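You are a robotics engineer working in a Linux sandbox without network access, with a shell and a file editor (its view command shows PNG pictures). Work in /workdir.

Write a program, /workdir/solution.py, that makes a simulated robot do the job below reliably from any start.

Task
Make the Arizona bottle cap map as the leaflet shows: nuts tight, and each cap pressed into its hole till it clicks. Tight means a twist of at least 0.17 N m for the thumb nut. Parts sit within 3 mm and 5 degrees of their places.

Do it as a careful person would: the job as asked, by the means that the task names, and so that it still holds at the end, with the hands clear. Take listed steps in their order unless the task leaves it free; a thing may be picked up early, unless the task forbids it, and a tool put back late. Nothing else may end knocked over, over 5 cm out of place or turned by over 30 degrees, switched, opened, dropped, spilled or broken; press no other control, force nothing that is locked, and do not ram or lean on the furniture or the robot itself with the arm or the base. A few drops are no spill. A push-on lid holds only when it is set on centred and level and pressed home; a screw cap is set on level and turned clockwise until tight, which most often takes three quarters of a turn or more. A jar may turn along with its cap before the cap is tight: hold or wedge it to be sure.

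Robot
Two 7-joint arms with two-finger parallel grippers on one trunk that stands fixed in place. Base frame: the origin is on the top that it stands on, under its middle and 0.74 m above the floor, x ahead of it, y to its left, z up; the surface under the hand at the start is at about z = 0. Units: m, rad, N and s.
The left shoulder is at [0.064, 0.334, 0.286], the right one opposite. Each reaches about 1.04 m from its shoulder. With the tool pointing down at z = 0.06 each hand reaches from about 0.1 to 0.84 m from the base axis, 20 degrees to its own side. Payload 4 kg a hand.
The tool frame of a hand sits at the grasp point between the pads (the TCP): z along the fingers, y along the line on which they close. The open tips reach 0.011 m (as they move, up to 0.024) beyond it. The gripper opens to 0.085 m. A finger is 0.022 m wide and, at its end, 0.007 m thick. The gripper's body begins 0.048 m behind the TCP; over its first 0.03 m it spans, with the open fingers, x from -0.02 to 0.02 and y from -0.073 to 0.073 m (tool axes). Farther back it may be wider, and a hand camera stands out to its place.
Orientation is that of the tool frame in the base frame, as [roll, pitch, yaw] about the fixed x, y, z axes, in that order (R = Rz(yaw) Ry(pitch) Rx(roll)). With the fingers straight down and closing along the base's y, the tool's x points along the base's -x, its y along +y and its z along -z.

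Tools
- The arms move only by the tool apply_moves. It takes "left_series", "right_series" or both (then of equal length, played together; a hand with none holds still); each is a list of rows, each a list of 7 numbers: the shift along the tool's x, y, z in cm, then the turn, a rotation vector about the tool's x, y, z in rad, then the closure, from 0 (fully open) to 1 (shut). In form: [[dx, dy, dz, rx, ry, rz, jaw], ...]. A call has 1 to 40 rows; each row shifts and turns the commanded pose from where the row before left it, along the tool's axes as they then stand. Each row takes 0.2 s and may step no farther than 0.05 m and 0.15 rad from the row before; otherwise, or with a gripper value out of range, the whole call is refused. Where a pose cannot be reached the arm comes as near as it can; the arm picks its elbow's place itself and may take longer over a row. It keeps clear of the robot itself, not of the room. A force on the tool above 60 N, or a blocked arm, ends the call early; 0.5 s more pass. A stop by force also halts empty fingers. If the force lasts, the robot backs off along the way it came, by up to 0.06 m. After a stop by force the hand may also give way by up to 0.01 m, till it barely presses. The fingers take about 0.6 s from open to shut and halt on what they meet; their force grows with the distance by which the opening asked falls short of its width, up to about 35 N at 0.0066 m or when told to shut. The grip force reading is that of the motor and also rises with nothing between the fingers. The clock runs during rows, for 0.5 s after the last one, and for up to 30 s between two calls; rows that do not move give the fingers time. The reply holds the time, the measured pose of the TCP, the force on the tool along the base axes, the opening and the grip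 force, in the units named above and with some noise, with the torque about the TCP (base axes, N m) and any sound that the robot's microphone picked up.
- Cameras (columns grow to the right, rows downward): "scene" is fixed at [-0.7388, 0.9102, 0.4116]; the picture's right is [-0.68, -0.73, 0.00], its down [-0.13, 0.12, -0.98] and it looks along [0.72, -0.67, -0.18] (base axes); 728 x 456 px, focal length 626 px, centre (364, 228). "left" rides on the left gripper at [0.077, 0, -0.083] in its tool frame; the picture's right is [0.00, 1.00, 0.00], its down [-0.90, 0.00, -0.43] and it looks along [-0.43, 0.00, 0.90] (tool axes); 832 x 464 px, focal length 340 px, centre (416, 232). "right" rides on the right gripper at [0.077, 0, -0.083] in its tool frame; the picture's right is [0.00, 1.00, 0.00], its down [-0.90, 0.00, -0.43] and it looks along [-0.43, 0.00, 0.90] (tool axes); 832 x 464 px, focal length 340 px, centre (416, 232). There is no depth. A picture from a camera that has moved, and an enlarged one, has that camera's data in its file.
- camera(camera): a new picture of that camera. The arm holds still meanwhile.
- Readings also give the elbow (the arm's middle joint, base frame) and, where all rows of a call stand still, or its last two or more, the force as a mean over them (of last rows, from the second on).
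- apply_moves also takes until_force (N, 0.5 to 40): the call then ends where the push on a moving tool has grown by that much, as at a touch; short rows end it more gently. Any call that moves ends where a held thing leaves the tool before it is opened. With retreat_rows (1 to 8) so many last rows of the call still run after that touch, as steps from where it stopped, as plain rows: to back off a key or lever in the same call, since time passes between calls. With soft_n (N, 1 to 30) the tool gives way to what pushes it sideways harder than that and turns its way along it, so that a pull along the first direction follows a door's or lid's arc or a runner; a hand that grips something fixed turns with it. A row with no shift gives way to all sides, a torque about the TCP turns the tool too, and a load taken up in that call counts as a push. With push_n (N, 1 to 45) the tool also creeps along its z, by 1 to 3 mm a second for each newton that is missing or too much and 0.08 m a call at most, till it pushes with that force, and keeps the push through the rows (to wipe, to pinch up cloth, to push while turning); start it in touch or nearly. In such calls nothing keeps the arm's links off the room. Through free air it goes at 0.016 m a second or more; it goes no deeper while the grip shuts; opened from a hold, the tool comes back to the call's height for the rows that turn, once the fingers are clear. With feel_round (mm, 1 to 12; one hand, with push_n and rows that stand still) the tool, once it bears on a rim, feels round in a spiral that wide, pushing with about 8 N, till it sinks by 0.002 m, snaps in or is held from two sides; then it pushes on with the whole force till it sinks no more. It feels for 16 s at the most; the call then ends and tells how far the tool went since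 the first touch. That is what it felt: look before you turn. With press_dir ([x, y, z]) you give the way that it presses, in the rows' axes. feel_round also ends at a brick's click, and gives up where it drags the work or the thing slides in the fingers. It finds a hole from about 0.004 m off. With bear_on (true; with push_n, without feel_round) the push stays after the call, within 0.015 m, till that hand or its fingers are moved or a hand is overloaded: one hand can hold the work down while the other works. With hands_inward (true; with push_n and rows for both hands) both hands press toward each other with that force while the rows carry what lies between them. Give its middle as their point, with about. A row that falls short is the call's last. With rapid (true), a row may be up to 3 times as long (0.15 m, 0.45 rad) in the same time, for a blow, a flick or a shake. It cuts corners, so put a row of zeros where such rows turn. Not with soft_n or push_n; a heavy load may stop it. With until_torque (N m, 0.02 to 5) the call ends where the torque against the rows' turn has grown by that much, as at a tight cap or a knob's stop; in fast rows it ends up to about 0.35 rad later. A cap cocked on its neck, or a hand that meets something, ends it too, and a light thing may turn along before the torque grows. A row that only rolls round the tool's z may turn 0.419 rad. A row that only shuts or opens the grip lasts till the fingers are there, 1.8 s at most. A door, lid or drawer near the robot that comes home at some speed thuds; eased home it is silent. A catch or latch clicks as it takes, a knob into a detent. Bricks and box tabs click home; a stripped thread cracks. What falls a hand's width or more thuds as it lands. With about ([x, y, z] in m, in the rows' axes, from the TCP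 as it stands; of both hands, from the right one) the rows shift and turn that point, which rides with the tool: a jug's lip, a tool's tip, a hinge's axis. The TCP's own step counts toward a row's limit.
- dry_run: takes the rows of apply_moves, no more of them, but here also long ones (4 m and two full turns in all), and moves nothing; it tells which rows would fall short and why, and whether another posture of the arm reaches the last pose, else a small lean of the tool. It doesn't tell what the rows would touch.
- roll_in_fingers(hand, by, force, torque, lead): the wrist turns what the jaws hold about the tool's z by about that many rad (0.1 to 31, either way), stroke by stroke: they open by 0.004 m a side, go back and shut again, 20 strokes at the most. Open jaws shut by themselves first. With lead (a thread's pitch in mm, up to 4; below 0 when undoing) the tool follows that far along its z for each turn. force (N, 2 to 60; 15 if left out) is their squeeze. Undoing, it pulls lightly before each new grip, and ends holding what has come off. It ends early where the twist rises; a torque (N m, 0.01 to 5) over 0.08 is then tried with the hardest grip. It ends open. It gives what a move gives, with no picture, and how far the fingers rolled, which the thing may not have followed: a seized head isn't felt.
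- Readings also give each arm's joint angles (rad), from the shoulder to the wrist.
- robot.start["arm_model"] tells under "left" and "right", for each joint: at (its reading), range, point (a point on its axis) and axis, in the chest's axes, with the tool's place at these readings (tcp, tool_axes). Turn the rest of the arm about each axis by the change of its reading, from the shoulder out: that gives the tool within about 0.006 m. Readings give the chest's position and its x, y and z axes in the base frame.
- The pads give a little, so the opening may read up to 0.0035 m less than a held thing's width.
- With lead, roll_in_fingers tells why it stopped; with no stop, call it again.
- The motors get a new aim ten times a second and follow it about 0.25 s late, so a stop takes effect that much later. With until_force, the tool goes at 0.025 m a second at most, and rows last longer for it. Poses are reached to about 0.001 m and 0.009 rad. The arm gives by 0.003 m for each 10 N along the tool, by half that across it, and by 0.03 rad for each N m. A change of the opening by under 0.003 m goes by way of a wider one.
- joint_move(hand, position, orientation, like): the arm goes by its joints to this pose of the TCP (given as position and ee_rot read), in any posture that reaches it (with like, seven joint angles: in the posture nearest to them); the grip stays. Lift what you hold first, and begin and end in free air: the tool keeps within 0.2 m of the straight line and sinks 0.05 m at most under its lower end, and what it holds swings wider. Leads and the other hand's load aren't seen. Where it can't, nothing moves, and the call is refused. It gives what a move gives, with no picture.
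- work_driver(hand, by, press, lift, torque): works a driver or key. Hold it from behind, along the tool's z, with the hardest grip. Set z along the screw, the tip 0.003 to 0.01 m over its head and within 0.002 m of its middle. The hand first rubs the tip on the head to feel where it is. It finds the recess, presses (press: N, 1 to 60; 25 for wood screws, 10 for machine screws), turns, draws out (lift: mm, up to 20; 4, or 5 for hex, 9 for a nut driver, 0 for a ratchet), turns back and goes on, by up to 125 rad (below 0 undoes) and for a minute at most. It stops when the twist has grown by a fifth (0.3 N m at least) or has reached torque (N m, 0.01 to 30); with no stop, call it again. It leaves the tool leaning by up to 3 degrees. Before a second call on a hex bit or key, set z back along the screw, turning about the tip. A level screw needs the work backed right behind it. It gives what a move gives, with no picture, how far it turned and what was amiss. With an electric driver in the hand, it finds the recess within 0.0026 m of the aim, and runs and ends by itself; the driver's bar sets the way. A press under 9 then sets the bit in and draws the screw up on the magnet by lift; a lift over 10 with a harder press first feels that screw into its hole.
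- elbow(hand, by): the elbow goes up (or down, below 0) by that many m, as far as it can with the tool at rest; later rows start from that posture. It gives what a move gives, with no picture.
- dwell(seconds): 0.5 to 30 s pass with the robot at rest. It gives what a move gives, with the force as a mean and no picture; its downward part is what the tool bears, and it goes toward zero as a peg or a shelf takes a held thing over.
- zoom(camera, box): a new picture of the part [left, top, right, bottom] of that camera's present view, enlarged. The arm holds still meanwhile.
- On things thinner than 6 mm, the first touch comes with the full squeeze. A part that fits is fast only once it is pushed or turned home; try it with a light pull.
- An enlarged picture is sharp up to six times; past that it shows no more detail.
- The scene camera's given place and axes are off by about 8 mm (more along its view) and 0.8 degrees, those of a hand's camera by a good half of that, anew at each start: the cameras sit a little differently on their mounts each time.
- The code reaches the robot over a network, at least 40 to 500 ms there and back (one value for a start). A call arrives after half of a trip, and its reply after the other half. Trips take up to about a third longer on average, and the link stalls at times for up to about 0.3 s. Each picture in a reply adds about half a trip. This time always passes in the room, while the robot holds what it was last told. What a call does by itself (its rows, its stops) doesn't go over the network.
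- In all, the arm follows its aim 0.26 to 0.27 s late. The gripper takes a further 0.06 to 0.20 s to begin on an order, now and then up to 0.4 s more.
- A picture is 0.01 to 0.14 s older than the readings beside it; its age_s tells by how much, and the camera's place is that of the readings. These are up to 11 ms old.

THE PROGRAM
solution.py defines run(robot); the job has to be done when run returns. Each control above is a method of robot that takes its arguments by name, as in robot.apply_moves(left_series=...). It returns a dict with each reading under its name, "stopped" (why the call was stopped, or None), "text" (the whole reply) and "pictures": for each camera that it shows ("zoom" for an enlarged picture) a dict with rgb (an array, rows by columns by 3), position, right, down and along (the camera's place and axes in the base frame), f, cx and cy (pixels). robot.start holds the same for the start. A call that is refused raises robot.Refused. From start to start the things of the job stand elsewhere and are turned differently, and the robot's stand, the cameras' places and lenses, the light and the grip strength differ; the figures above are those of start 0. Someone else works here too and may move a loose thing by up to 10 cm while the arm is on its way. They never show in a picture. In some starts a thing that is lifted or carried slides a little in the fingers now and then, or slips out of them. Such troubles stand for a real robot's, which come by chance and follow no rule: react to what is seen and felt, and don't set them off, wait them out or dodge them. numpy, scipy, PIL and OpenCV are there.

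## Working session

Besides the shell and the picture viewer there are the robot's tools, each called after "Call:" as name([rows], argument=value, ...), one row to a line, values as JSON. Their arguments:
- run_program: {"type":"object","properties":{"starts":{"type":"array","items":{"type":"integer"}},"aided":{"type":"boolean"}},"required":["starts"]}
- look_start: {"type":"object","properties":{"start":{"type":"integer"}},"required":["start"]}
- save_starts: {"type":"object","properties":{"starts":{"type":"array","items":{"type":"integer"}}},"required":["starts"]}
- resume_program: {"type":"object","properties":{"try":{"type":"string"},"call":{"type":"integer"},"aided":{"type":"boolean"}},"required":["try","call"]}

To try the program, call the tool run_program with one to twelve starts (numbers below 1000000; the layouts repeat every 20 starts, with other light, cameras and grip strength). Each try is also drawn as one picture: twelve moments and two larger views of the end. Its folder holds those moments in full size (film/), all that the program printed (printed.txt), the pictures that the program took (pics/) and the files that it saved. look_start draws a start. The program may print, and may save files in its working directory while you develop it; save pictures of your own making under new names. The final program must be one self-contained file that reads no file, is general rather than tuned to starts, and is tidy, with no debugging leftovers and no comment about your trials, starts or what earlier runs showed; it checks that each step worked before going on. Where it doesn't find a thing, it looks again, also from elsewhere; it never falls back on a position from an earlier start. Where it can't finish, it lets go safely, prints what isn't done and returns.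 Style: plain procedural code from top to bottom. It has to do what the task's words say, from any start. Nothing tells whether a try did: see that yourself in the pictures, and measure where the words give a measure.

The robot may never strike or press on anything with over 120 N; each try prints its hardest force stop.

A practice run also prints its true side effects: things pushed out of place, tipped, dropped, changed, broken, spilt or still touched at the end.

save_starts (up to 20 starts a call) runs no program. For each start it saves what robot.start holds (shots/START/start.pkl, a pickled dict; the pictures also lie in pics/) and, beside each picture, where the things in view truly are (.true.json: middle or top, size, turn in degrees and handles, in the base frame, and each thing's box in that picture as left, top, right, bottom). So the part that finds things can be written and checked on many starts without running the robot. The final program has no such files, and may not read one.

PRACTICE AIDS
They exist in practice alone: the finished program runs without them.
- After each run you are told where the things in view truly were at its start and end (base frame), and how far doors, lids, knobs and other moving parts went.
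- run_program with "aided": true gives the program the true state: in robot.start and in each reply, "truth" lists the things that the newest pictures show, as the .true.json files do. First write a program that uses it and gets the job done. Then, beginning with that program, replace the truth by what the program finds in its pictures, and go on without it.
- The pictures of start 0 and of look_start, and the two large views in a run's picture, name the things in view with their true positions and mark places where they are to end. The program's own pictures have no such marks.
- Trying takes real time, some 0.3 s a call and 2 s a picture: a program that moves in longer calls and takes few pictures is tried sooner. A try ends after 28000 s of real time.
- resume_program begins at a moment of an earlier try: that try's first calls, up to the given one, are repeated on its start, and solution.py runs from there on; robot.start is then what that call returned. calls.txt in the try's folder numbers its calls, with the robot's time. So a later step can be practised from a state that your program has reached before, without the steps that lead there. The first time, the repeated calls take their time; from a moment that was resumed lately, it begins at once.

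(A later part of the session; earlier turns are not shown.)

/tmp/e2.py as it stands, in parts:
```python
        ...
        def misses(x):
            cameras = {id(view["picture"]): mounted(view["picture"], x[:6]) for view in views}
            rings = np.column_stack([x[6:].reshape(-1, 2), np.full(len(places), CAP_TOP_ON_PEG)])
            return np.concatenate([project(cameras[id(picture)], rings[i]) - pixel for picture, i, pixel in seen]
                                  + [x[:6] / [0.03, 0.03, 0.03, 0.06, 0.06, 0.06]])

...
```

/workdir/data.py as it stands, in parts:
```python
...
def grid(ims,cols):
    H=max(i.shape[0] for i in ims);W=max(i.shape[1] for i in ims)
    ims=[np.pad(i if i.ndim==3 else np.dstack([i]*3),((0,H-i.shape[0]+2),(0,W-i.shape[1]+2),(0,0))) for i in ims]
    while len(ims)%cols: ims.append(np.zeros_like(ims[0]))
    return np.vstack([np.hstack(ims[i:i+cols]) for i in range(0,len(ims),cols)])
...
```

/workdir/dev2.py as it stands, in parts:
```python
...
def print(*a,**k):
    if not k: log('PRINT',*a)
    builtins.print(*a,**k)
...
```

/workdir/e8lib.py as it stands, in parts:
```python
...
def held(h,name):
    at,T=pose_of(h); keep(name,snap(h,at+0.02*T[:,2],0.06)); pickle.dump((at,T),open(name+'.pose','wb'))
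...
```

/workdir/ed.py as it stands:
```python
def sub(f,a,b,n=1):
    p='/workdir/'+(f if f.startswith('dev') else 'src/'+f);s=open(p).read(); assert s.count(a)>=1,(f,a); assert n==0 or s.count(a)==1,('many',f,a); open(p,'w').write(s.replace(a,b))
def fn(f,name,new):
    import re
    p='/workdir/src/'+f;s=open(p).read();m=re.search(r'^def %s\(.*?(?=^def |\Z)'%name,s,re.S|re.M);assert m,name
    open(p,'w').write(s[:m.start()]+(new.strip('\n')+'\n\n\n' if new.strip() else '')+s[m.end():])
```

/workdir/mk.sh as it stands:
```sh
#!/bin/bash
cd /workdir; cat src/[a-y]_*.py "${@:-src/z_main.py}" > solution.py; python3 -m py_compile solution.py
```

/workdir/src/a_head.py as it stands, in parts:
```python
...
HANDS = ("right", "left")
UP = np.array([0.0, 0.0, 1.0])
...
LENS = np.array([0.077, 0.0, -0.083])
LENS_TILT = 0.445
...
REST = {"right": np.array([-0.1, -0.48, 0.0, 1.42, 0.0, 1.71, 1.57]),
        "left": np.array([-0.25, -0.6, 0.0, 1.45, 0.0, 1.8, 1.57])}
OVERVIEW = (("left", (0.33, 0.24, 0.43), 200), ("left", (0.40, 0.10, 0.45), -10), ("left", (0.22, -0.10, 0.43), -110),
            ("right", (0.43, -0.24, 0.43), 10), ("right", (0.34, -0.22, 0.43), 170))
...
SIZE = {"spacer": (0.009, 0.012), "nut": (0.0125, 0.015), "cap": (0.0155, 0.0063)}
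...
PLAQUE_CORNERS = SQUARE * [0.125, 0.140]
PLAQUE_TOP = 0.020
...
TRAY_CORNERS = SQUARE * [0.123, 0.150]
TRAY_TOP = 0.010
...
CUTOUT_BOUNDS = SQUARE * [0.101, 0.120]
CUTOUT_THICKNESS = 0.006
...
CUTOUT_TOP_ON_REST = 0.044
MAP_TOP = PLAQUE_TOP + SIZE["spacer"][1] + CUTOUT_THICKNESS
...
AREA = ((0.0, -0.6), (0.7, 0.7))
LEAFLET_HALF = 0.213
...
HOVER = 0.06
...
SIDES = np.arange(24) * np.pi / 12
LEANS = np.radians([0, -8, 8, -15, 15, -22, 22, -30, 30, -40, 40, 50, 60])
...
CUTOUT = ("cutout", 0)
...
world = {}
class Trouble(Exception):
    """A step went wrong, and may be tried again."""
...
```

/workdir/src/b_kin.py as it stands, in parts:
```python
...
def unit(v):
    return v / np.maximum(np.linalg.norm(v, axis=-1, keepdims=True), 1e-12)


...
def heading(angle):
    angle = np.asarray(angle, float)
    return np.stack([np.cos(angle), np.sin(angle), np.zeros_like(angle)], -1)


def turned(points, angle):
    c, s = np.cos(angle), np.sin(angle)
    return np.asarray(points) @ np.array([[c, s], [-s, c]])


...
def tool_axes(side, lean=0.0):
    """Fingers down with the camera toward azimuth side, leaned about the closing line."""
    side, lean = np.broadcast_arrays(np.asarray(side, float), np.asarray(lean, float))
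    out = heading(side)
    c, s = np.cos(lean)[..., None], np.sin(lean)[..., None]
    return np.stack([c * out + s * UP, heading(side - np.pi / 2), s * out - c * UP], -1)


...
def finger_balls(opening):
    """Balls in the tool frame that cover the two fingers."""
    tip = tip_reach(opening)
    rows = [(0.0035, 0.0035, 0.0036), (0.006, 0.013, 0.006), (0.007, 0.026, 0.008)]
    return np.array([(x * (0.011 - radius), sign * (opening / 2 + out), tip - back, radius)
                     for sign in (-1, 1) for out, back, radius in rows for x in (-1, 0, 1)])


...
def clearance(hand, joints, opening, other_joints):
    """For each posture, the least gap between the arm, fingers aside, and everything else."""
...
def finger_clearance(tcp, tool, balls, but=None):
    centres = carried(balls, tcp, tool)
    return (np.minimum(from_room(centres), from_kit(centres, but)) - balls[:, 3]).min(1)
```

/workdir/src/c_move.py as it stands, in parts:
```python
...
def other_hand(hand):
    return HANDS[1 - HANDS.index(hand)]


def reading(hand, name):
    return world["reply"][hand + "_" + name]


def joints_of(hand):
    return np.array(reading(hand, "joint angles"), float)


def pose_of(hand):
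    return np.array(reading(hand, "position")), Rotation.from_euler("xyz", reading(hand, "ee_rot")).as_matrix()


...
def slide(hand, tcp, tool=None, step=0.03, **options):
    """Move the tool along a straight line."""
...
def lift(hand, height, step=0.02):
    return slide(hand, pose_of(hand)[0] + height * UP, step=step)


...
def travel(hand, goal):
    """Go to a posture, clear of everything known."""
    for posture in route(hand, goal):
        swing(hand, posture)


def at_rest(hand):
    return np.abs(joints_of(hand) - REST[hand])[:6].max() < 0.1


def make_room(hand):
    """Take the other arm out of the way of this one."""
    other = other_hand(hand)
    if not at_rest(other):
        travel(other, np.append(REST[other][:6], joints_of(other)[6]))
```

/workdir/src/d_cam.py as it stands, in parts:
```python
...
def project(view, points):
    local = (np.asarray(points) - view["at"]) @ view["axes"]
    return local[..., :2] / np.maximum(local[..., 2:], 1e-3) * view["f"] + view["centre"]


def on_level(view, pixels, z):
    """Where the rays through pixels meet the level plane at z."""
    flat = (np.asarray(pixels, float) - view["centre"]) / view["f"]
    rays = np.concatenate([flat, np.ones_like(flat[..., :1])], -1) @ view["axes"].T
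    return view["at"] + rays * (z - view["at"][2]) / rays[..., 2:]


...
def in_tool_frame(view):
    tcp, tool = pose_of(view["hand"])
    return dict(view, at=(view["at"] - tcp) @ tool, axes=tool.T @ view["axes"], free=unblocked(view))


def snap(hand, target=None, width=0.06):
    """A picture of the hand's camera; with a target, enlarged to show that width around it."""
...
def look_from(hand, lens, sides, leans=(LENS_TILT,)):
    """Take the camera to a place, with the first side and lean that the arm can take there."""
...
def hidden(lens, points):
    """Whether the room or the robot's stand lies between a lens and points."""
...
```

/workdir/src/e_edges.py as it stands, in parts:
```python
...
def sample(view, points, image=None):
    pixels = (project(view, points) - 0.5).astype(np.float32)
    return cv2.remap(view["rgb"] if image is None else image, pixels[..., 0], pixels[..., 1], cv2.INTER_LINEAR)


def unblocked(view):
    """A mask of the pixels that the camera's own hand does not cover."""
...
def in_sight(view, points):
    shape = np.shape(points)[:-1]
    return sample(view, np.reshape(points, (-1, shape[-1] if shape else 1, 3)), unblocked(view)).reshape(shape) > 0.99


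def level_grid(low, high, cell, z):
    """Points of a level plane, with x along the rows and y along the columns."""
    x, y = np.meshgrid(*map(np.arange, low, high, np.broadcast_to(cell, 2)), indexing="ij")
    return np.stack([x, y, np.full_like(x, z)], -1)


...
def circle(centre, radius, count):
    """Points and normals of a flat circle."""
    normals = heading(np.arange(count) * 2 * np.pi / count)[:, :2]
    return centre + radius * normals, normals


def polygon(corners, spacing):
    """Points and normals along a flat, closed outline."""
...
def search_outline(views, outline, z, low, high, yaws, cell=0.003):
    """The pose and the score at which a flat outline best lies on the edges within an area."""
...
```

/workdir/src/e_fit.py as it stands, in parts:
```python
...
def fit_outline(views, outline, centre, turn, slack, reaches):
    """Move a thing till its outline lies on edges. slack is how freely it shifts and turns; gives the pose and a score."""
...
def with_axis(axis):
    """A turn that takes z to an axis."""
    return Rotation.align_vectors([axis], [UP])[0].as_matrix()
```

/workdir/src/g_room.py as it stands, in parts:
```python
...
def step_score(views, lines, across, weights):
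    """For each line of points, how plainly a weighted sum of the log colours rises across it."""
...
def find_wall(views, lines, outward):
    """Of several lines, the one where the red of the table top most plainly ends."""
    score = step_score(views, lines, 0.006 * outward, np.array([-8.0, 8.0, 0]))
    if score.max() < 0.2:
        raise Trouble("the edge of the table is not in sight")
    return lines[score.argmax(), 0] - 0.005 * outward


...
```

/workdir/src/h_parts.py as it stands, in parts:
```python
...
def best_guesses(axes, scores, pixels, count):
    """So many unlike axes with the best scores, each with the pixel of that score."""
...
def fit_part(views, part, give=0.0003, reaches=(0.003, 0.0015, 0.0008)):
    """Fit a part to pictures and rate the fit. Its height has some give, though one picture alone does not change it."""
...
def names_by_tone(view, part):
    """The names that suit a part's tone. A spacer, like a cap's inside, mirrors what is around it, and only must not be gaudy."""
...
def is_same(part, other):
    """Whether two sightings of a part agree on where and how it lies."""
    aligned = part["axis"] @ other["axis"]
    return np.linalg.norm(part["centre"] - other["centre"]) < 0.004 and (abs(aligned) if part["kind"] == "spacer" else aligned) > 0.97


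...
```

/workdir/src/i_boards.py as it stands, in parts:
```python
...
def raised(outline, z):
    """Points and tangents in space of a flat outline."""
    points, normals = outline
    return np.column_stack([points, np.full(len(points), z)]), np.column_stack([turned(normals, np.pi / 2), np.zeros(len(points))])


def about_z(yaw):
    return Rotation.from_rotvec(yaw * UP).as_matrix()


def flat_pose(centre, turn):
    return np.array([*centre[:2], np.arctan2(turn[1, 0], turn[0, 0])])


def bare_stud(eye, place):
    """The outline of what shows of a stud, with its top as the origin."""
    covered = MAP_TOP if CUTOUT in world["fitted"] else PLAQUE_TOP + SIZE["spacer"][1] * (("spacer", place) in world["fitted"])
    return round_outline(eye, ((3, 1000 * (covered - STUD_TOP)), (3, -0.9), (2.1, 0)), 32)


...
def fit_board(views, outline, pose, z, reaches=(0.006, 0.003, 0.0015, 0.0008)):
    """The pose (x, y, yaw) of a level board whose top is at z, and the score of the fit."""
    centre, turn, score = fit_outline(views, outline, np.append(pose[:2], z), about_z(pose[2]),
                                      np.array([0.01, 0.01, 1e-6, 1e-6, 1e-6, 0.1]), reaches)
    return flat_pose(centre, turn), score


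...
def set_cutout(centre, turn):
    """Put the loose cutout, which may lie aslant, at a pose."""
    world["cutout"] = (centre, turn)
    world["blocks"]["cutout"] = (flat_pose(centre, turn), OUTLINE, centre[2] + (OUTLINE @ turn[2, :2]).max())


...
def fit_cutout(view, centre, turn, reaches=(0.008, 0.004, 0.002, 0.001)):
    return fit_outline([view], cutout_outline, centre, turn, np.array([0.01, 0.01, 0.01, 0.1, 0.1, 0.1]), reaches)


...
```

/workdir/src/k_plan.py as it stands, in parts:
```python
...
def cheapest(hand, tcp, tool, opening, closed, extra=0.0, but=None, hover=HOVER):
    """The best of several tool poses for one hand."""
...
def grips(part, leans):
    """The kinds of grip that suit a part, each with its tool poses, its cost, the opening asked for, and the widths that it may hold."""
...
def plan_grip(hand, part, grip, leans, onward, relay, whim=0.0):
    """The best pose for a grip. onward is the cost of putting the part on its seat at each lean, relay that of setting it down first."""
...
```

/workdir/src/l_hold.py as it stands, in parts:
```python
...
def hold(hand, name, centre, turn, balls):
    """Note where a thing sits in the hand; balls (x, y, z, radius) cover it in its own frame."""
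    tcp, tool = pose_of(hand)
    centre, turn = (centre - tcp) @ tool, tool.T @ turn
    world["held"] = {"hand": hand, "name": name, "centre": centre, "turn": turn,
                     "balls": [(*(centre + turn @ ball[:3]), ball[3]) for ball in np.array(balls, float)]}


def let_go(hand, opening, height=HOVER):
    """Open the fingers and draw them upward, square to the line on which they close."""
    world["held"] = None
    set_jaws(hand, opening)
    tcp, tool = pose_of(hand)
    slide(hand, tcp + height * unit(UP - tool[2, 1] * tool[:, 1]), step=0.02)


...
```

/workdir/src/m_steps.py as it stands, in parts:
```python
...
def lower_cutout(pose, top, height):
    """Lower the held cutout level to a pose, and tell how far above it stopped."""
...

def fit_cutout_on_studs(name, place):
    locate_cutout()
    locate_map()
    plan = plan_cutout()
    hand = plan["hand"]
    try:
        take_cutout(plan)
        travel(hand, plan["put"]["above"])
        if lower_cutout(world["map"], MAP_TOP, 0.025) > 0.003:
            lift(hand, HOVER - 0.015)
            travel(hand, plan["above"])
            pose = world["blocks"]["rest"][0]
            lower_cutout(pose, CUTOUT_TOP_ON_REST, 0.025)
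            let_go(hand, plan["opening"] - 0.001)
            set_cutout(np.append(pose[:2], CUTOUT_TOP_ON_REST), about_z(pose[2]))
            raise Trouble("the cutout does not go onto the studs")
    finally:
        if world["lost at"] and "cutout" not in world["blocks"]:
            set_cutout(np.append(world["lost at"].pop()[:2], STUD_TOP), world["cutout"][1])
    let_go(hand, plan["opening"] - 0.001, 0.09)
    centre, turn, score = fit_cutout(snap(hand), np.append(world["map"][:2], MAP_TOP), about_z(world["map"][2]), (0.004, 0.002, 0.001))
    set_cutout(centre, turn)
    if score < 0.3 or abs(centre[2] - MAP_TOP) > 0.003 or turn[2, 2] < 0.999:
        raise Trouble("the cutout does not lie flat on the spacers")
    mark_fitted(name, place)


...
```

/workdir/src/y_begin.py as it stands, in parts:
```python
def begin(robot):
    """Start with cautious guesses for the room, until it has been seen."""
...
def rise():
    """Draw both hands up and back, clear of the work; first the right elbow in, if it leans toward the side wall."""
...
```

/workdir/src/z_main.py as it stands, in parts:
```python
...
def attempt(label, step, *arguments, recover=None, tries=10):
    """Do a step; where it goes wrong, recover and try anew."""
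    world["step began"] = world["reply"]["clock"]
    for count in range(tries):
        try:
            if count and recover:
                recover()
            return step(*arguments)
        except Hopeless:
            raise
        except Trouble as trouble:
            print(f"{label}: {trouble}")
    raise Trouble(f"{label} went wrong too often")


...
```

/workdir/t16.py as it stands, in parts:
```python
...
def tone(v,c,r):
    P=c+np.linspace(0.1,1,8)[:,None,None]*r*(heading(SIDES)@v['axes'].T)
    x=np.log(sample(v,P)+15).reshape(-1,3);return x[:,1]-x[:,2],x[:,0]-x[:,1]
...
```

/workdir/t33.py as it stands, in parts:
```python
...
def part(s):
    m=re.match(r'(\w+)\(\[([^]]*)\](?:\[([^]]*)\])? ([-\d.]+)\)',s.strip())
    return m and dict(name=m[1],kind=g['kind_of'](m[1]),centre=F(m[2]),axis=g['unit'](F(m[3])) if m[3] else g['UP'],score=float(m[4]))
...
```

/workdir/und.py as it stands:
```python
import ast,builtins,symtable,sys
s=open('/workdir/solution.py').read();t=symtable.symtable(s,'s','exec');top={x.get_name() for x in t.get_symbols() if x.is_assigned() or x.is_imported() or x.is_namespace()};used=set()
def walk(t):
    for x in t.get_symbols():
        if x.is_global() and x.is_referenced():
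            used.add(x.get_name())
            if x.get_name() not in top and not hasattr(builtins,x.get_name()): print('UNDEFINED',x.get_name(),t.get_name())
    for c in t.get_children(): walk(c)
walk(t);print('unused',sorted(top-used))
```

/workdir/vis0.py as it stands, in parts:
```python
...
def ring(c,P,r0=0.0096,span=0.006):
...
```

```bash
cd /workdir && cp -r src old/src_047b && cat > /tmp/e3.py <<'E'
import collections
N={}
def L(f,n,t,span=1): N[(f,n)]=(t.strip('\n'),span)
L('a_head',17,'''
LENS_AXES = np.array([(0, 1, 0),
                      (-np.cos(LENS_TILT), 0, -np.sin(LENS_TILT)),
                      (-np.sin(LENS_TILT), 0, np.cos(LENS_TILT))])''')
L('c_move',95,'''
    """Free postures around the straight way between two others, nearest first; last, the start with its elbow up."""''')
L('c_move',140,'''
    """Go to a posture, in halves where the robot refuses. A blocked arm goes back, and shuns that spot."""''')
L('d_cam',39,'''
    picture = dict(world["robot"].start["pictures"][hand],
                   position=tcp + tool @ LENS, right=right, down=down, along=along)''')
L('d_cam',67,'''
    gaps = clearance(hand, joints, reading(hand, "gripper_width"), REST[other_hand(hand)])
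    fits = np.isfinite(awkward) & (gaps > 0.011)''')
L('d_cam',90,'''
    gaps = np.minimum(clearance(hand, joints, opening, REST[other_hand(hand)]),
                      finger_clearance(tcp, tool, finger_balls(opening)))''')
L('d_cam',131,'''
        look_from(hand, lens + world["random"].uniform(-0.012, 0.012, 3),
                  np.radians(side + np.array([0, 20, -20, 45, -45])))''')
L('e_fit',33,'''
    """Move a thing till its outline lies on edges, and give its pose and a score. slack is how freely it moves."""''')
L('f_calib',32,'''
    variance = np.abs(square - mean ** 2) + 4
    score = cv2.filter2D(flat, -1, kernel) / np.sqrt(variance * inside.sum() * (kernel ** 2).sum())''')
L('g_room',19,'''
    score = np.array([step_score(views, feet + along * heading(yaw + np.pi / 2), 0.004 * heading(yaw), paper)
                      for yaw in yaws])''')
L('g_room',26,'''
    score = sum(step_score(views, feet + sign * LEAFLET_HALF * left + slope, -sign * 0.004 * left, paper)
                for sign in (-1, 1))''')
L('g_room',40,'''
    lines = level_grid((0.1, -0.8), (0.6, -0.42), (0.015, 0.003), 0).transpose(1, 0, 2)
    side = find_wall(views, lines, heading(-np.pi / 2))[1]
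    lines = level_grid((0.58, side + 0.03), (0.9, foot[1] - LEAFLET_HALF - 0.1), (0.003, 0.005), 0)
    back = find_wall(views, lines, heading(0))[0]
    world.update({"leaflet": (foot, LEAFLET_HALF + 0.002),
                  "side wall": side, "back wall": back, "sill end": back - 0.58})''',3)
L('h_parts',30,'''
        seen = cv2.resize(np.float32(~hidden(view["at"], grid[::4, ::4])), odd.shape[::-1])
        seen = cv2.erode(seen * sample(view, grid, unblocked(view)), np.ones((7, 7)))
        blobs = cv2.morphologyEx(cv2.GaussianBlur(odd, (0, 0), 1), cv2.MORPH_OPEN, np.ones((5, 5)))
        total = total + seen * cv2.GaussianBlur(blobs, (0, 0), 2)''',3)
L('h_parts',89,'''
    """How well the worst third of an outline lies on edges. A board's corner serves only half of a part's outline."""''')
L('h_parts',94,'''
    merits = seen * clears * np.exp(-(ways / step / 2) ** 2)
    thirds = unit(pixels - pixels.mean(0)) @ heading(SIDES)[:, :2].T > 0.5''')
L('h_parts',99,'''
    """How well a part's silhouette lies on edges where it does so least. The edges of boards leave its ends open."""''')
L('h_parts',107,'''
    merits = clears * np.exp(-(ways / step / 2) ** 2) * in_sight(view, points[outer])
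    normals = unit(normals @ view["axes"][:, :2])''')
L('h_parts',113,'''
    """Fit a part to pictures and rate the fit. Its height has some give, though one picture alone leaves it be."""''')
L('h_parts',128,'''
    if abs(height - part["centre"][2]) >= most:
        return part
    return dict(part, centre=on_level(view, project(view, part["centre"]), height))''')
L('h_parts',134,'''
    image, free = (cv2.resize(full, None, fx=scale, fy=scale, interpolation=cv2.INTER_AREA)
                   for full in (view["rgb"], unblocked(view)))''')
L('h_parts',143,'''
    for axis, pixel in (best_guesses(axes[level], scores[level], pixels, 2)
                        + best_guesses(axes[~level], scores[~level], pixels, 8)):''')
L('h_parts',145,'''
            guess = {"kind": kind, "centre": on_level(view, pixel, height), "axis": axis}
            fit = fit_part([view], guess, reaches=(0.003, 0.0015))''')
L('h_parts',174,'''
    """The names that suit a part's tone. A spacer, like a cap's inside, is a mirror, and only must not be gaudy."""''')
L('h_parts',185,'''
    """Whether a seeming nut or cap is only a hole of the cutout: it lies at one, is drab and shows no printed ring."""''')
L('h_parts',191,'''
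    _, _, score = fit_outline([view], lambda _: ring, part["centre"], with_axis(part["axis"]),
                              np.full(6, 5e-4), (0.001,))
    return score < 0.45''')
L('h_parts',201,'''
    bore = raised(circle(0, 0.0032, 32), 0)
    _, _, score = fit_outline([view], lambda _: bore, nut["centre"] + SIZE["nut"][1] / 2 * shown,''')
L('h_parts',209,'''
    aligned = abs(aligned) if part["kind"] == "spacer" else aligned
    return np.linalg.norm(part["centre"] - other["centre"]) < 0.004 and aligned > 0.97''')
L('h_parts',240,'''
        suited = [name for name in names
                  if former and is_same(part, former) or any(name in names_by_tone(view, part) for view in views)]''')
L('i_boards',10,'''
    return (np.column_stack([points, np.full(len(points), z)]),
            np.column_stack([turned(normals, np.pi / 2), np.zeros(len(points))]))''')
L('i_boards',23,'''
    spaced = ("spacer", place) in world["fitted"]
    covered = MAP_TOP if CUTOUT in world["fitted"] else PLAQUE_TOP + SIZE["spacer"][1] * spaced''')
L('i_boards',88,'''
    yaws = np.radians(np.arange(-180, 0, 1.5))
    pose, _ = search_outline(views, polygon(PLAQUE_CORNERS, 0.003), PLAQUE_TOP, *AREA, yaws)''')
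L('i_boards',134,'''
    fits = [fit_board([view], tray_outline, guess, TRAY_TOP) for guess in (before, rough)]
    pose, score = max(fits, key=lambda fit: fit[1])''')
L('i_boards',157,'''
                fits.append(fit_cutout(view, np.append(pose[:2], z), about_z(pose[2]),
                                       (0.012, 0.008, 0.004, 0.002, 0.001)))''')
L('j_stock',35,'''
    """Note the tray's pegs and pins, and the caps on the pegs, sharing out the kit's colours among them."""''')
L('j_stock',66,'''
    """The part that a picture shows near a point, or None. If it is doubtful or not level, another side decides."""''')
L('j_stock',127,'''
    world["blocks"].update(tray=(tray, TRAY_CORNERS, TRAY_TOP),
                           rest=(cutout, CUTOUT_BOUNDS, CUTOUT_TOP_ON_REST - CUTOUT_THICKNESS))''')
L('k_plan',57,'''
    """Tool poses that take a cap whose rim lies on something: only the pads' corners hold on its sloping skirt."""''')
L('k_plan',73,'''
    """The grips that suit a part, each with its tool poses, its cost, the opening asked and the widths it may hold."""''')
L('k_plan',85,'''
    """The tool's lean at which a part stands upright, for its axis in the tool frame. A spacer has no wrong end."""''')
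L('k_plan',96,'''
    """The best pose for a grip.

    onward is the cost of putting the part on its seat at each lean, relay that of setting it down first."""''')
L('k_plan',152,'''
    plans = [cheapest(hand, tcp, tool_axes(SIDES), width + 0.008, width,
                      0.15 * (not at_rest(other_hand(hand))), but, hover) for hand in hands]''',2)
L('k_plan',163,'''
    A part that has strayed onto the plaque comes first, since it is in the way. A grip that has missed costs more."""''')
L('k_plan',169,'''
        plans = [plan_grip(hand, part, dict(grip, cost=grip["cost"] + 1.25 * misses.count(grip["way"])),
                           leans, onward[hand], relay, whim)''')
L('k_plan',183,'''
    rings = np.vstack([radius * heading(SIDES) for radius in (0.008, 0.016, 0.024, 0.032)])
    around = spots[:, None] + rings + 0.005 * UP''')
L('k_plan',200,'''
    """For a part with an axis in the tool frame: tool axes, its tilts, its centres from the spot, wipes and costs.''')
L('k_plan',218,'''
    """Plans, the best first, for setting the held part down as upright as may be, where it can be taken again."""''')
L('k_plan',233,'''
                grip = grips(clear_of_floor, LEANS[:1])[0]
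                again = min(plan_grip(name, clear_of_floor, grip, LEANS[:1], onward[name], 6)["cost"] for name in HANDS)''',2)
L('k_plan',247,'''
    spans = [(first, last) for first in range(55) for last in range(first + 8, min(first + 37, 55))]
    merits = [min(gaps[first:last + 1].min(), 0.018) * 250 + 0.1 * (last - first) - 0.02 * abs(first + last - 54)
              for first, last in spans]
    _, (first, last) = max(zip(merits, spans))''',2)
L('l_hold',59,'''
    axis = unit(pinched if grip["way"] == "face" else part["axis"] - pinched)
    hold(hand, part["name"], centre + across * ((at - centre) @ across), with_axis(axis),
         [(0, 0, 0, SIZE[part["kind"]][0] + 0.002)])''',2)
L('l_hold',81,'''
                                          Rotation.from_rotvec([0, tipped, 0]).as_matrix() @ held["turn"],
                                          slack, (0.003, 0.0015, 0.0008))''')
L('l_hold',212,'''
    """Lower the held part over a stud to within most_short of its seat, trying to each side where it stops sooner."""''')
L('m_steps',14,'''
    view = snap(hand, top - 0.005 * UP, 0.04)
    centre, _, score = fit_outline([view], lambda eye: bare_stud(eye, place), top, np.eye(3),''')
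L('m_steps',30,'''
    """The part as a close picture shows it about upright at its seat, or None.

    A nut may be high on its stud, a cap beside its hole."""''')
L('m_steps',35,'''
    heights = (0, 0.0035, 0.007) if name == "nut" else (0,)
    fits = [fit_part([view], dict(seated, centre=seated["centre"] + height * UP)) for height in heights]''')
L('m_steps',100,'''
    balls = [(x, y, 0, 0.016) for x in np.linspace(-0.085, 0.085, 7) for y in np.linspace(-0.104, 0.104, 8)]
    hold(hand, "cutout", centre, turn, balls)
    above = np.array([*tcp[:2], max(centre[2] + 0.045, 0.095) + plan["grip"][0][2]])
    slide(hand, above, about_z(flat_pose(centre, turn)[2]) @ plan["grip"][1], step=0.008)''',2)
L('m_steps',114,'''
            view = in_tool_frame(snap(hand))
            centre, turn, score = fit_cutout(view, held["centre"], held["turn"], (0.004, 0.002, 0.001))''')
L('m_steps',140,'''
    centre, turn, score = fit_cutout(snap(hand), np.append(world["map"][:2], MAP_TOP), about_z(world["map"][2]),
                                     (0.004, 0.002, 0.001))''')
L('m_steps',168,'''
    """Run the nut down with a moderate grip, then tighten it slowly with the hardest, to well past what is asked."""''')
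L('m_steps',221,'''
    """Press a cap into its hole till it clicks.

    One that lies off or aslant is first drawn there by its rear, which holds it level."""''')
L('z_main',30,'''
    """The leaflet's steps in order. Within one, places near the tray come first, so that caps cross few open holes."""''')
for f in {k[0] for k in N}:
    p=f'/workdir/src/{f}.py';S=open(p).read().split('\n')
    for n in sorted((k[1] for k in N if k[0]==f),reverse=True):
        t,span=N[(f,n)];S[n-1:n-1+span]=t.split('\n')
    open(p,'w').write('\n'.join(S))
E
python3 /tmp/e3.py; awk 'length>120 {print FILENAME":"FNR":"$0}' src/*.py; ./mk.sh; python3 und.py; diff -U0 old/src_047b src | grep -v '^@@' | grep -v '"""' | grep -v '^diff\|^+++\|^---' | cut -c1-170
```

```text
unused ['run']
-LENS_AXES = np.array([[0, 1, 0], [-np.cos(LENS_TILT), 0, -np.sin(LENS_TILT)], [-np.sin(LENS_TILT), 0, np.cos(LENS_TILT)]])
+LENS_AXES = np.array([(0, 1, 0),
+                      (-np.cos(LENS_TILT), 0, -np.sin(LENS_TILT)),
+                      (-np.sin(LENS_TILT), 0, np.cos(LENS_TILT))])
-    picture = dict(world["robot"].start["pictures"][hand], position=tcp + tool @ LENS, right=right, down=down, along=along)
+    picture = dict(world["robot"].start["pictures"][hand],
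+                   position=tcp + tool @ LENS, right=right, down=down, along=along)
-    fits = np.isfinite(awkward) & (clearance(hand, joints, reading(hand, "gripper_width"), REST[other_hand(hand)]) > 0.011)
+    gaps = clearance(hand, joints, reading(hand, "gripper_width"), REST[other_hand(hand)])
+    fits = np.isfinite(awkward) & (gaps > 0.011)
-    gaps = np.minimum(clearance(hand, joints, opening, REST[other_hand(hand)]), finger_clearance(tcp, tool, finger_balls(opening)))
+    gaps = np.minimum(clearance(hand, joints, opening, REST[other_hand(hand)]),
+                      finger_clearance(tcp, tool, finger_balls(opening)))
-        look_from(hand, lens + world["random"].uniform(-0.012, 0.012, 3), np.radians(side + np.array([0, 20, -20, 45, -45])))
+        look_from(hand, lens + world["random"].uniform(-0.012, 0.012, 3),
+                  np.radians(side + np.array([0, 20, -20, 45, -45])))
-    score = cv2.filter2D(flat, -1, kernel) / np.sqrt((np.abs(square - mean ** 2) + 4) * inside.sum() * (kernel ** 2).sum())
+    variance = np.abs(square - mean ** 2) + 4
+    score = cv2.filter2D(flat, -1, kernel) / np.sqrt(variance * inside.sum() * (kernel ** 2).sum())
-    score = np.array([step_score(views, feet + along * heading(yaw + np.pi / 2), 0.004 * heading(yaw), paper) for yaw in yaws])
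+    score = np.array([step_score(views, feet + along * heading(yaw + np.pi / 2), 0.004 * heading(yaw), paper)
+                      for yaw in yaws])
-    score = sum(step_score(views, feet + sign * LEAFLET_HALF * left + slope, -sign * 0.004 * left, paper) for sign in (-1, 1))
+    score = sum(step_score(views, feet + sign * LEAFLET_HALF * left + slope, -sign * 0.004 * left, paper)
+                for sign in (-1, 1))
-    side = find_wall(views, level_grid((0.1, -0.8), (0.6, -0.42), (0.015, 0.003), 0).transpose(1, 0, 2), heading(-np.pi / 2))[1]
-    back = find_wall(views, level_grid((0.58, side + 0.03), (0.9, foot[1] - LEAFLET_HALF - 0.1), (0.003, 0.005), 0), heading(0))[0]
-    world.update({"leaflet": (foot, LEAFLET_HALF + 0.002), "side wall": side, "back wall": back, "sill end": back - 0.58})
+    lines = level_grid((0.1, -0.8), (0.6, -0.42), (0.015, 0.003), 0).transpose(1, 0, 2)
+    side = find_wall(views, lines, heading(-np.pi / 2))[1]
+    lines = level_grid((0.58, side + 0.03), (0.9, foot[1] - LEAFLET_HALF - 0.1), (0.003, 0.005), 0)
+    back = find_wall(views, lines, heading(0))[0]
+    world.update({"leaflet": (foot, LEAFLET_HALF + 0.002),
+                  "side wall": side, "back wall": back, "sill end": back - 0.58})
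-        seen = cv2.resize(np.float32(~hidden(view["at"], grid[::4, ::4])), odd.shape[::-1]) * sample(view, grid, unblocked(view))
-        seen = cv2.erode(seen, np.ones((7, 7)))
-        total = total + seen * cv2.GaussianBlur(cv2.morphologyEx(cv2.GaussianBlur(odd, (0, 0), 1), cv2.MORPH_OPEN, np.ones((5, 5))), (0, 0), 2)
+        seen = cv2.resize(np.float32(~hidden(view["at"], grid[::4, ::4])), odd.shape[::-1])
+        seen = cv2.erode(seen * sample(view, grid, unblocked(view)), np.ones((7, 7)))
+        blobs = cv2.morphologyEx(cv2.GaussianBlur(odd, (0, 0), 1), cv2.MORPH_OPEN, np.ones((5, 5)))
+        total = total + seen * cv2.GaussianBlur(blobs, (0, 0), 2)
-    merits, thirds = seen * clears * np.exp(-(ways / step / 2) ** 2), unit(pixels - pixels.mean(0)) @ heading(SIDES)[:, :2].T > 0.5
+    merits = seen * clears * np.exp(-(ways / step / 2) ** 2)
+    thirds = unit(pixels - pixels.mean(0)) @ heading(SIDES)[:, :2].T > 0.5
-    merits, normals = clears * np.exp(-(ways / step / 2) ** 2) * in_sight(view, points[outer]), unit(normals @ view["axes"][:, :2])
+    merits = clears * np.exp(-(ways / step / 2) ** 2) * in_sight(view, points[outer])
+    normals = unit(normals @ view["axes"][:, :2])
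-    return dict(part, centre=on_level(view, project(view, part["centre"]), height)) if abs(height - part["centre"][2]) < most else part
+    if abs(height - part["centre"][2]) >= most:
+        return part
+    return dict(part, centre=on_level(view, project(view, part["centre"]), height))
-    image, free = (cv2.resize(v, None, fx=scale, fy=scale, interpolation=cv2.INTER_AREA) for v in (view["rgb"], unblocked(view)))
+    image, free = (cv2.resize(full, None, fx=scale, fy=scale, interpolation=cv2.INTER_AREA)
+                   for full in (view["rgb"], unblocked(view)))
-    for axis, pixel in best_guesses(axes[level], scores[level], pixels, 2) + best_guesses(axes[~level], scores[~level], pixels, 8):
+    for axis, pixel in (best_guesses(axes[level], scores[level], pixels, 2)
+                        + best_guesses(axes[~level], scores[~level], pixels, 8)):
-            fit = fit_part([view], {"kind": kind, "centre": on_level(view, pixel, height), "axis": axis}, reaches=(0.003, 0.0015))
+            guess = {"kind": kind, "centre": on_level(view, pixel, height), "axis": axis}
+            fit = fit_part([view], guess, reaches=(0.003, 0.0015))
-    return fit_outline([view], lambda _: ring, part["centre"], with_axis(part["axis"]), np.full(6, 5e-4), (0.001,))[2] < 0.45
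+    _, _, score = fit_outline([view], lambda _: ring, part["centre"], with_axis(part["axis"]),
+                              np.full(6, 5e-4), (0.001,))
+    return score < 0.45
-    _, _, score = fit_outline([view], lambda _: raised(circle(0, 0.0032, 32), 0), nut["centre"] + SIZE["nut"][1] / 2 * shown,
+    bore = raised(circle(0, 0.0032, 32), 0)
+    _, _, score = fit_outline([view], lambda _: bore, nut["centre"] + SIZE["nut"][1] / 2 * shown,
-    return np.linalg.norm(part["centre"] - other["centre"]) < 0.004 and (abs(aligned) if part["kind"] == "spacer" else aligned) > 0.97
+    aligned = abs(aligned) if part["kind"] == "spacer" else aligned
+    return np.linalg.norm(part["centre"] - other["centre"]) < 0.004 and aligned > 0.97
-        suited = [name for name in names if former and is_same(part, former) or any(name in names_by_tone(view, part) for view in views)]
+        suited = [name for name in names
+                  if former and is_same(part, former) or any(name in names_by_tone(view, part) for view in views)]
-    return np.column_stack([points, np.full(len(points), z)]), np.column_stack([turned(normals, np.pi / 2), np.zeros(len(points))])
+    return (np.column_stack([points, np.full(len(points), z)]),
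+            np.column_stack([turned(normals, np.pi / 2), np.zeros(len(points))]))
-    covered = MAP_TOP if CUTOUT in world["fitted"] else PLAQUE_TOP + SIZE["spacer"][1] * (("spacer", place) in world["fitted"])
+    spaced = ("spacer", place) in world["fitted"]
+    covered = MAP_TOP if CUTOUT in world["fitted"] else PLAQUE_TOP + SIZE["spacer"][1] * spaced
-    pose, _ = search_outline(views, polygon(PLAQUE_CORNERS, 0.003), PLAQUE_TOP, *AREA, np.radians(np.arange(-180, 0, 1.5)))
+    yaws = np.radians(np.arange(-180, 0, 1.5))
+    pose, _ = search_outline(views, polygon(PLAQUE_CORNERS, 0.003), PLAQUE_TOP, *AREA, yaws)
-    pose, score = max((fit_board([view], tray_outline, guess, TRAY_TOP) for guess in (before, rough)), key=lambda fit: fit[1])
+    fits = [fit_board([view], tray_outline, guess, TRAY_TOP) for guess in (before, rough)]
+    pose, score = max(fits, key=lambda fit: fit[1])
-                fits.append(fit_cutout(view, np.append(pose[:2], z), about_z(pose[2]), (0.012, 0.008, 0.004, 0.002, 0.001)))
+                fits.append(fit_cutout(view, np.append(pose[:2], z), about_z(pose[2]),
+                                       (0.012, 0.008, 0.004, 0.002, 0.001)))
-    world["blocks"].update(tray=(tray, TRAY_CORNERS, TRAY_TOP), rest=(cutout, CUTOUT_BOUNDS, CUTOUT_TOP_ON_REST - CUTOUT_THICKNESS))
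+    world["blocks"].update(tray=(tray, TRAY_CORNERS, TRAY_TOP),
+                           rest=(cutout, CUTOUT_BOUNDS, CUTOUT_TOP_ON_REST - CUTOUT_THICKNESS))
+
-    plans = [cheapest(hand, tcp, tool_axes(SIDES), width + 0.008, width, 0.15 * (not at_rest(other_hand(hand))), but, hover)
-             for hand in hands]
+    plans = [cheapest(hand, tcp, tool_axes(SIDES), width + 0.008, width,
+                      0.15 * (not at_rest(other_hand(hand))), but, hover) for hand in hands]
-        plans = [plan_grip(hand, part, dict(grip, cost=grip["cost"] + 1.25 * misses.count(grip["way"])), leans, onward[hand], relay, whim)
+        plans = [plan_grip(hand, part, dict(grip, cost=grip["cost"] + 1.25 * misses.count(grip["way"])),
+                           leans, onward[hand], relay, whim)
-    around = spots[:, None] + np.vstack([radius * heading(SIDES) for radius in (0.008, 0.016, 0.024, 0.032)]) + 0.005 * UP
+    rings = np.vstack([radius * heading(SIDES) for radius in (0.008, 0.016, 0.024, 0.032)])
+    around = spots[:, None] + rings + 0.005 * UP
-                again = min(plan_grip(name, clear_of_floor, grips(clear_of_floor, LEANS[:1])[0], LEANS[:1], onward[name], 6)["cost"]
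-                            for name in HANDS)
+                grip = grips(clear_of_floor, LEANS[:1])[0]
+                again = min(plan_grip(name, clear_of_floor, grip, LEANS[:1], onward[name], 6)["cost"] for name in HANDS)
-    _, first, last = max((min(gaps[first:last + 1].min(), 0.018) * 250 + 0.1 * (last - first) - 0.02 * abs(first + last - 54), first, last)
-                         for first in range(55) for last in range(first + 8, min(first + 37, 55)))
+    spans = [(first, last) for first in range(55) for last in range(first + 8, min(first + 37, 55))]
+    merits = [min(gaps[first:last + 1].min(), 0.018) * 250 + 0.1 * (last - first) - 0.02 * abs(first + last - 54)
+              for first, last in spans]
+    _, (first, last) = max(zip(merits, spans))
-    hold(hand, part["name"], centre + across * ((at - centre) @ across),
-         with_axis(unit(pinched if grip["way"] == "face" else part["axis"] - pinched)), [(0, 0, 0, SIZE[part["kind"]][0] + 0.002)])
+    axis = unit(pinched if grip["way"] == "face" else part["axis"] - pinched)
+    hold(hand, part["name"], centre + across * ((at - centre) @ across), with_axis(axis),
+         [(0, 0, 0, SIZE[part["kind"]][0] + 0.002)])
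-                                          Rotation.from_rotvec([0, tipped, 0]).as_matrix() @ held["turn"], slack, (0.003, 0.0015, 0.0008))
+                                          Rotation.from_rotvec([0, tipped, 0]).as_matrix() @ held["turn"],
+                                          slack, (0.003, 0.0015, 0.0008))
-    centre, _, score = fit_outline([snap(hand, top - 0.005 * UP, 0.04)], lambda eye: bare_stud(eye, place), top, np.eye(3),
+    view = snap(hand, top - 0.005 * UP, 0.04)
+    centre, _, score = fit_outline([view], lambda eye: bare_stud(eye, place), top, np.eye(3),
+
-    fits = [fit_part([view], dict(seated, centre=seated["centre"] + height * UP)) for height in ((0, 0.0035, 0.007) if name == "nut" else (0,))]
+    heights = (0, 0.0035, 0.007) if name == "nut" else (0,)
+    fits = [fit_part([view], dict(seated, centre=seated["centre"] + height * UP)) for height in heights]
-    hold(hand, "cutout", centre, turn, [(x, y, 0, 0.016) for x in np.linspace(-0.085, 0.085, 7) for y in np.linspace(-0.104, 0.104, 8)])
-    slide(hand, np.array([*tcp[:2], max(centre[2] + 0.045, 0.095) + plan["grip"][0][2]]), about_z(flat_pose(centre, turn)[2]) @ plan["grip"][1], step=0.008)
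+    balls = [(x, y, 0, 0.016) for x in np.linspace(-0.085, 0.085, 7) for y in np.linspace(-0.104, 0.104, 8)]
+    hold(hand, "cutout", centre, turn, balls)
+    above = np.array([*tcp[:2], max(centre[2] + 0.045, 0.095) + plan["grip"][0][2]])
+    slide(hand, above, about_z(flat_pose(centre, turn)[2]) @ plan["grip"][1], step=0.008)
-            centre, turn, score = fit_cutout(in_tool_frame(snap(hand)), held["centre"], held["turn"], (0.004, 0.002, 0.001))
+            view = in_tool_frame(snap(hand))
+            centre, turn, score = fit_cutout(view, held["centre"], held["turn"], (0.004, 0.002, 0.001))
-    centre, turn, score = fit_cutout(snap(hand), np.append(world["map"][:2], MAP_TOP), about_z(world["map"][2]), (0.004, 0.002, 0.001))
+    centre, turn, score = fit_cutout(snap(hand), np.append(world["map"][:2], MAP_TOP), about_z(world["map"][2]),
+                                     (0.004, 0.002, 0.001))
+
```

```bash
cd /workdir && cat > /tmp/e4.py <<'E'
from ed import *
sub('m_steps.py','''            lift(hand, HOVER - 0.015)
            travel(hand, plan["above"])
            pose = world["blocks"]["rest"][0]
            lower_cutout(pose, CUTOUT_TOP_ON_REST, 0.025)
            let_go(hand, plan["opening"] - 0.001)
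            set_cutout(np.append(pose[:2], CUTOUT_TOP_ON_REST), about_z(pose[2]))
            raise Trouble("the cutout does not go onto the studs")
    finally:
''','''            raise Trouble("the cutout does not go onto the studs")
    except Trouble:
        if world["held"]:
            put_cutout_back(plan)
        raise
    finally:
''')
sub('m_steps.py','''def fit_cutout_on_studs(''','''def put_cutout_back(plan):
    """Lay the held cutout on its rest again."""
    hand, pose = plan["hand"], world["blocks"]["rest"][0]
    lift(hand, HOVER - 0.015)
    travel(hand, plan["above"])
    lower_cutout(pose, CUTOUT_TOP_ON_REST, 0.025)
    let_go(hand, plan["opening"] - 0.001)
    set_cutout(np.append(pose[:2], CUTOUT_TOP_ON_REST), about_z(pose[2]))


def fit_cutout_on_studs(''')
sub('z_main.py','''        except Trouble as trouble:
            print(f"{label}: {trouble}")''','''        except (Trouble, ValueError) as trouble:
            print(f"{label}: {trouble}")''')
sub('z_main.py','''"""Do a step; where it goes wrong, recover and try anew."""''','''"""Do a step; where it goes wrong, or a measurement comes to nothing, recover and try anew."""''')
E
./py /tmp/e4.py; cat > /tmp/main_t.py <<'E'
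def run(robot):
    begin(robot)
    real = globals()["call"]
    def logged(control, **a):
        r = real(control, **a)
        print(control, a.get("hand"), r["stopped"], np.round(joints_of("right"), 2), reading("right", "elbow"), np.round(pose_of("right")[0], 3), r["right_contact_force"])
        return r
    globals()["call"] = logged
    print(reading("right", "elbow"))
    rise()
    make_room("left")
    look_from("left", np.array(OVERVIEW[0][1]), np.radians([200, 220, 180]))
E
./mk.sh /tmp/main_t.py
```

```text
(no output)
```

Call:
run_program(starts=[1110,1330], aided=true)

```text
start 1110: the program ran to its end; ended at 9 s after 5 calls; force stops 0; side effects: none; picture: runs/047_start1110/film.png
truly, at the start (base frame, m): map plaque middle [0.322, 0.131, 0.024], turned -85.0 degrees; plywood state cutout middle [0.284, 0.416, 0.041], turned -90.0 degrees; spacer middle [0.596, -0.245, 0.006], turned 137.0 degrees; spacer middle [0.579, -0.153, 0.006], turned -141.0 degrees; thumb nut middle [0.484, -0.145, 0.008], turned 167.0 degrees; thumb nut middle [0.475, -0.399, 0.008], turned 149.0 degrees; yellow bottle cap middle [0.429, -0.143, 0.021], turned 0.0 degrees; yellow bottle cap middle [0.365, -0.329, 0.021], turned 0.0 degrees; red bottle cap middle [0.429, -0.081, 0.021], turned 0.0 degrees; yellow bottle cap middle [0.429, -0.205, 0.021], turned 0.0 degrees; red bottle cap middle [0.301, -0.205, 0.021], turned 0.0 degrees; red bottle cap middle [0.365, -0.205, 0.021], turned 0.0 degrees; white bottle cap middle [0.301, -0.081, 0.021], turned 0.0 degrees; red bottle cap middle [0.365, -0.267, 0.021], turned 0.0 degrees; blue bottle cap middle [0.365, -0.143, 0.021], turned 0.0 degrees; blue bottle cap middle [0.429,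 -0.329, 0.021], turned 0.0 degrees
truly, at the end (base frame, m): map plaque middle [0.322, 0.131, 0.024], turned -85.0 degrees; plywood state cutout middle [0.284, 0.416, 0.041], turned -90.0 degrees; spacer middle [0.596, -0.245, 0.006], turned 137.0 degrees; spacer middle [0.579, -0.153, 0.006], turned -141.0 degrees; thumb nut middle [0.484, -0.145, 0.008], turned 167.0 degrees; thumb nut middle [0.475, -0.399, 0.008], turned 149.0 degrees; yellow bottle cap middle [0.429, -0.143, 0.021], turned 0.0 degrees; yellow bottle cap middle [0.365, -0.329, 0.021], turned 0.0 degrees; red bottle cap middle [0.429, -0.081, 0.021], turned 0.0 degrees; yellow bottle cap middle [0.429, -0.205, 0.021], turned 0.0 degrees; red bottle cap middle [0.301, -0.205, 0.021], turned 0.0 degrees; red bottle cap middle [0.365, -0.205, 0.021], turned 0.0 degrees; white bottle cap middle [0.301, -0.081, 0.021], turned 0.0 degrees; red bottle cap middle [0.365, -0.267, 0.021], turned 0.0 degrees; blue bottle cap middle [0.365, -0.143, 0.021], turned 0.0 degrees; blue bottle cap middle [0.429, -0.329, 0.021], turned 0.0 degrees
[0.224, -0.4697, 0.6467]
elbow right None [-0.4   0.34 -0.77  1.44  0.24  1.46  2.77] [0.1827, -0.3886, 0.6875] [ 0.471 -0.271  0.34 ] [0.6, 1.0, 0.6]
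apply_moves None None [-0.5   0.19 -0.8   1.57  0.14  1.44  2.83] [0.1244, -0.3732, 0.6974] [ 0.42  -0.271  0.35 ] [0.0, -0.4, 0.3]
apply_moves None None [-0.49  0.2  -0.8   1.56  0.14  1.44  2.83] [0.1248, -0.3718, 0.6992] [ 0.42  -0.271  0.35 ] [0.8, -0.5, 1.3]
joint_move right None [-0.04 -0.48  0.02  1.42  0.03  1.71  2.79] [-0.1324, -0.3311, 0.6602] [ 0.264 -0.349  0.572] [-0.5, 0.3, 0.4]
joint_move left None [-0.04 -0.48  0.01  1.42  0.03  1.72  2.79] [-0.1324, -0.3311, 0.6602] [ 0.265 -0.349  0.572] [0.0, -0.6, -0.2]

start 1330: the program ran to its end; ended at 9 s after 5 calls; force stops 0; side effects: none; picture: runs/047_start1330/film.png
truly, at the start (base frame, m): map plaque middle [0.322, 0.131, 0.024], turned -85.0 degrees; plywood state cutout middle [0.284, 0.416, 0.041], turned -90.0 degrees; spacer middle [0.596, -0.245, 0.006], turned 137.0 degrees; spacer middle [0.579, -0.153, 0.006], turned -141.0 degrees; thumb nut middle [0.245, -0.314, 0.018], turned 40.0 degrees; thumb nut middle [0.484, -0.145, 0.008], turned 167.0 degrees; thumb nut middle [0.475, -0.399, 0.008], turned 149.0 degrees; yellow bottle cap middle [0.429, -0.143, 0.021], turned 0.0 degrees; yellow bottle cap middle [0.365, -0.329, 0.021], turned 0.0 degrees; red bottle cap middle [0.429, -0.081, 0.021], turned 0.0 degrees; yellow bottle cap middle [0.429, -0.205, 0.021], turned 0.0 degrees; red bottle cap middle [0.301, -0.205, 0.021], turned 0.0 degrees; red bottle cap middle [0.365, -0.205, 0.021], turned 0.0 degrees; white bottle cap middle [0.301, -0.081, 0.021], turned 0.0 degrees; red bottle cap middle [0.365, -0.267, 0.021], turned 0.0 degrees; blue bottle cap middle [0.365, -0.143, 0.021], turned 0.0 degrees
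truly, at the end (base frame, m): map plaque middle [0.322, 0.131, 0.024], turned -85.0 degrees; plywood state cutout middle [0.284, 0.416, 0.041], turned -90.0 degrees; spacer middle [0.596, -0.245, 0.006], turned 137.0 degrees; spacer middle [0.579, -0.153, 0.006], turned -141.0 degrees; thumb nut middle [0.245, -0.314, 0.018], turned 40.0 degrees; thumb nut middle [0.484, -0.145, 0.008], turned 167.0 degrees; thumb nut middle [0.475, -0.399, 0.008], turned 149.0 degrees; yellow bottle cap middle [0.429, -0.143, 0.021], turned 0.0 degrees; yellow bottle cap middle [0.365, -0.329, 0.021], turned 0.0 degrees; red bottle cap middle [0.429, -0.081, 0.021], turned 0.0 degrees; yellow bottle cap middle [0.429, -0.205, 0.021], turned 0.0 degrees; red bottle cap middle [0.301, -0.205, 0.021], turned 0.0 degrees; red bottle cap middle [0.365, -0.205, 0.021], turned 0.0 degrees; white bottle cap middle [0.301, -0.081, 0.021], turned 0.0 degrees; red bottle cap middle [0.365, -0.267, 0.021], turned 0.0 degrees; blue bottle cap middle [0.365, -0.143, 0.021], turned 0.0 degrees
[0.142, -0.4572, 0.6778]
elbow right None [-0.73  0.16 -1.08  1.76  0.15  1.31  2.76] [0.0961, -0.3765, 0.7012] [ 0.38  -0.259  0.313] [0.2, 0.0, -0.3]
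apply_moves None None [-0.75  0.13 -1.08  1.66  0.11  1.43  2.8 ] [0.0893, -0.3684, 0.7016] [ 0.38  -0.258  0.35 ] [-0.1, 0.5, -0.1]
apply_moves None None [-0.75  0.13 -1.08  1.66  0.12  1.43  2.8 ] [0.0893, -0.3684, 0.7016] [ 0.38  -0.258  0.35 ] [-0.8, 0.0, -0.4]
joint_move right None [-0.04 -0.48  0.01  1.42  0.03  1.71  2.76] [-0.1355, -0.3253, 0.6603] [ 0.264 -0.349  0.572] [-0.5, 0.2, 0.7]
joint_move left None [-0.04 -0.48  0.01  1.42  0.03  1.71  2.76] [-0.1357, -0.3277, 0.6604] [ 0.264 -0.349  0.572] [-0.9, -0.1, -0.5]
```

```bash
cd /workdir && ./mk.sh && python3 und.py && rm -rf old/src_048 && cp -r src old/src_048 && cp solution.py old/solution_048.py && grep -n "pickle\|open(\|truth\|LOG" solution.py | head; wc -l solution.py
```

```text
unused ['run']
1450:def is_open(points):
1462:    return spots[is_open(spots) & ~is_taken(spots, 0.018) & (from_holes(spots) > 0.018) & ~clutter][:count]
1496:    inside = (spots[:, :2] > AREA[0]).all(1) & (spots[:, :2] < AREA[1]).all(1) & is_open(spots) & (away < reach)
2381 solution.py
```

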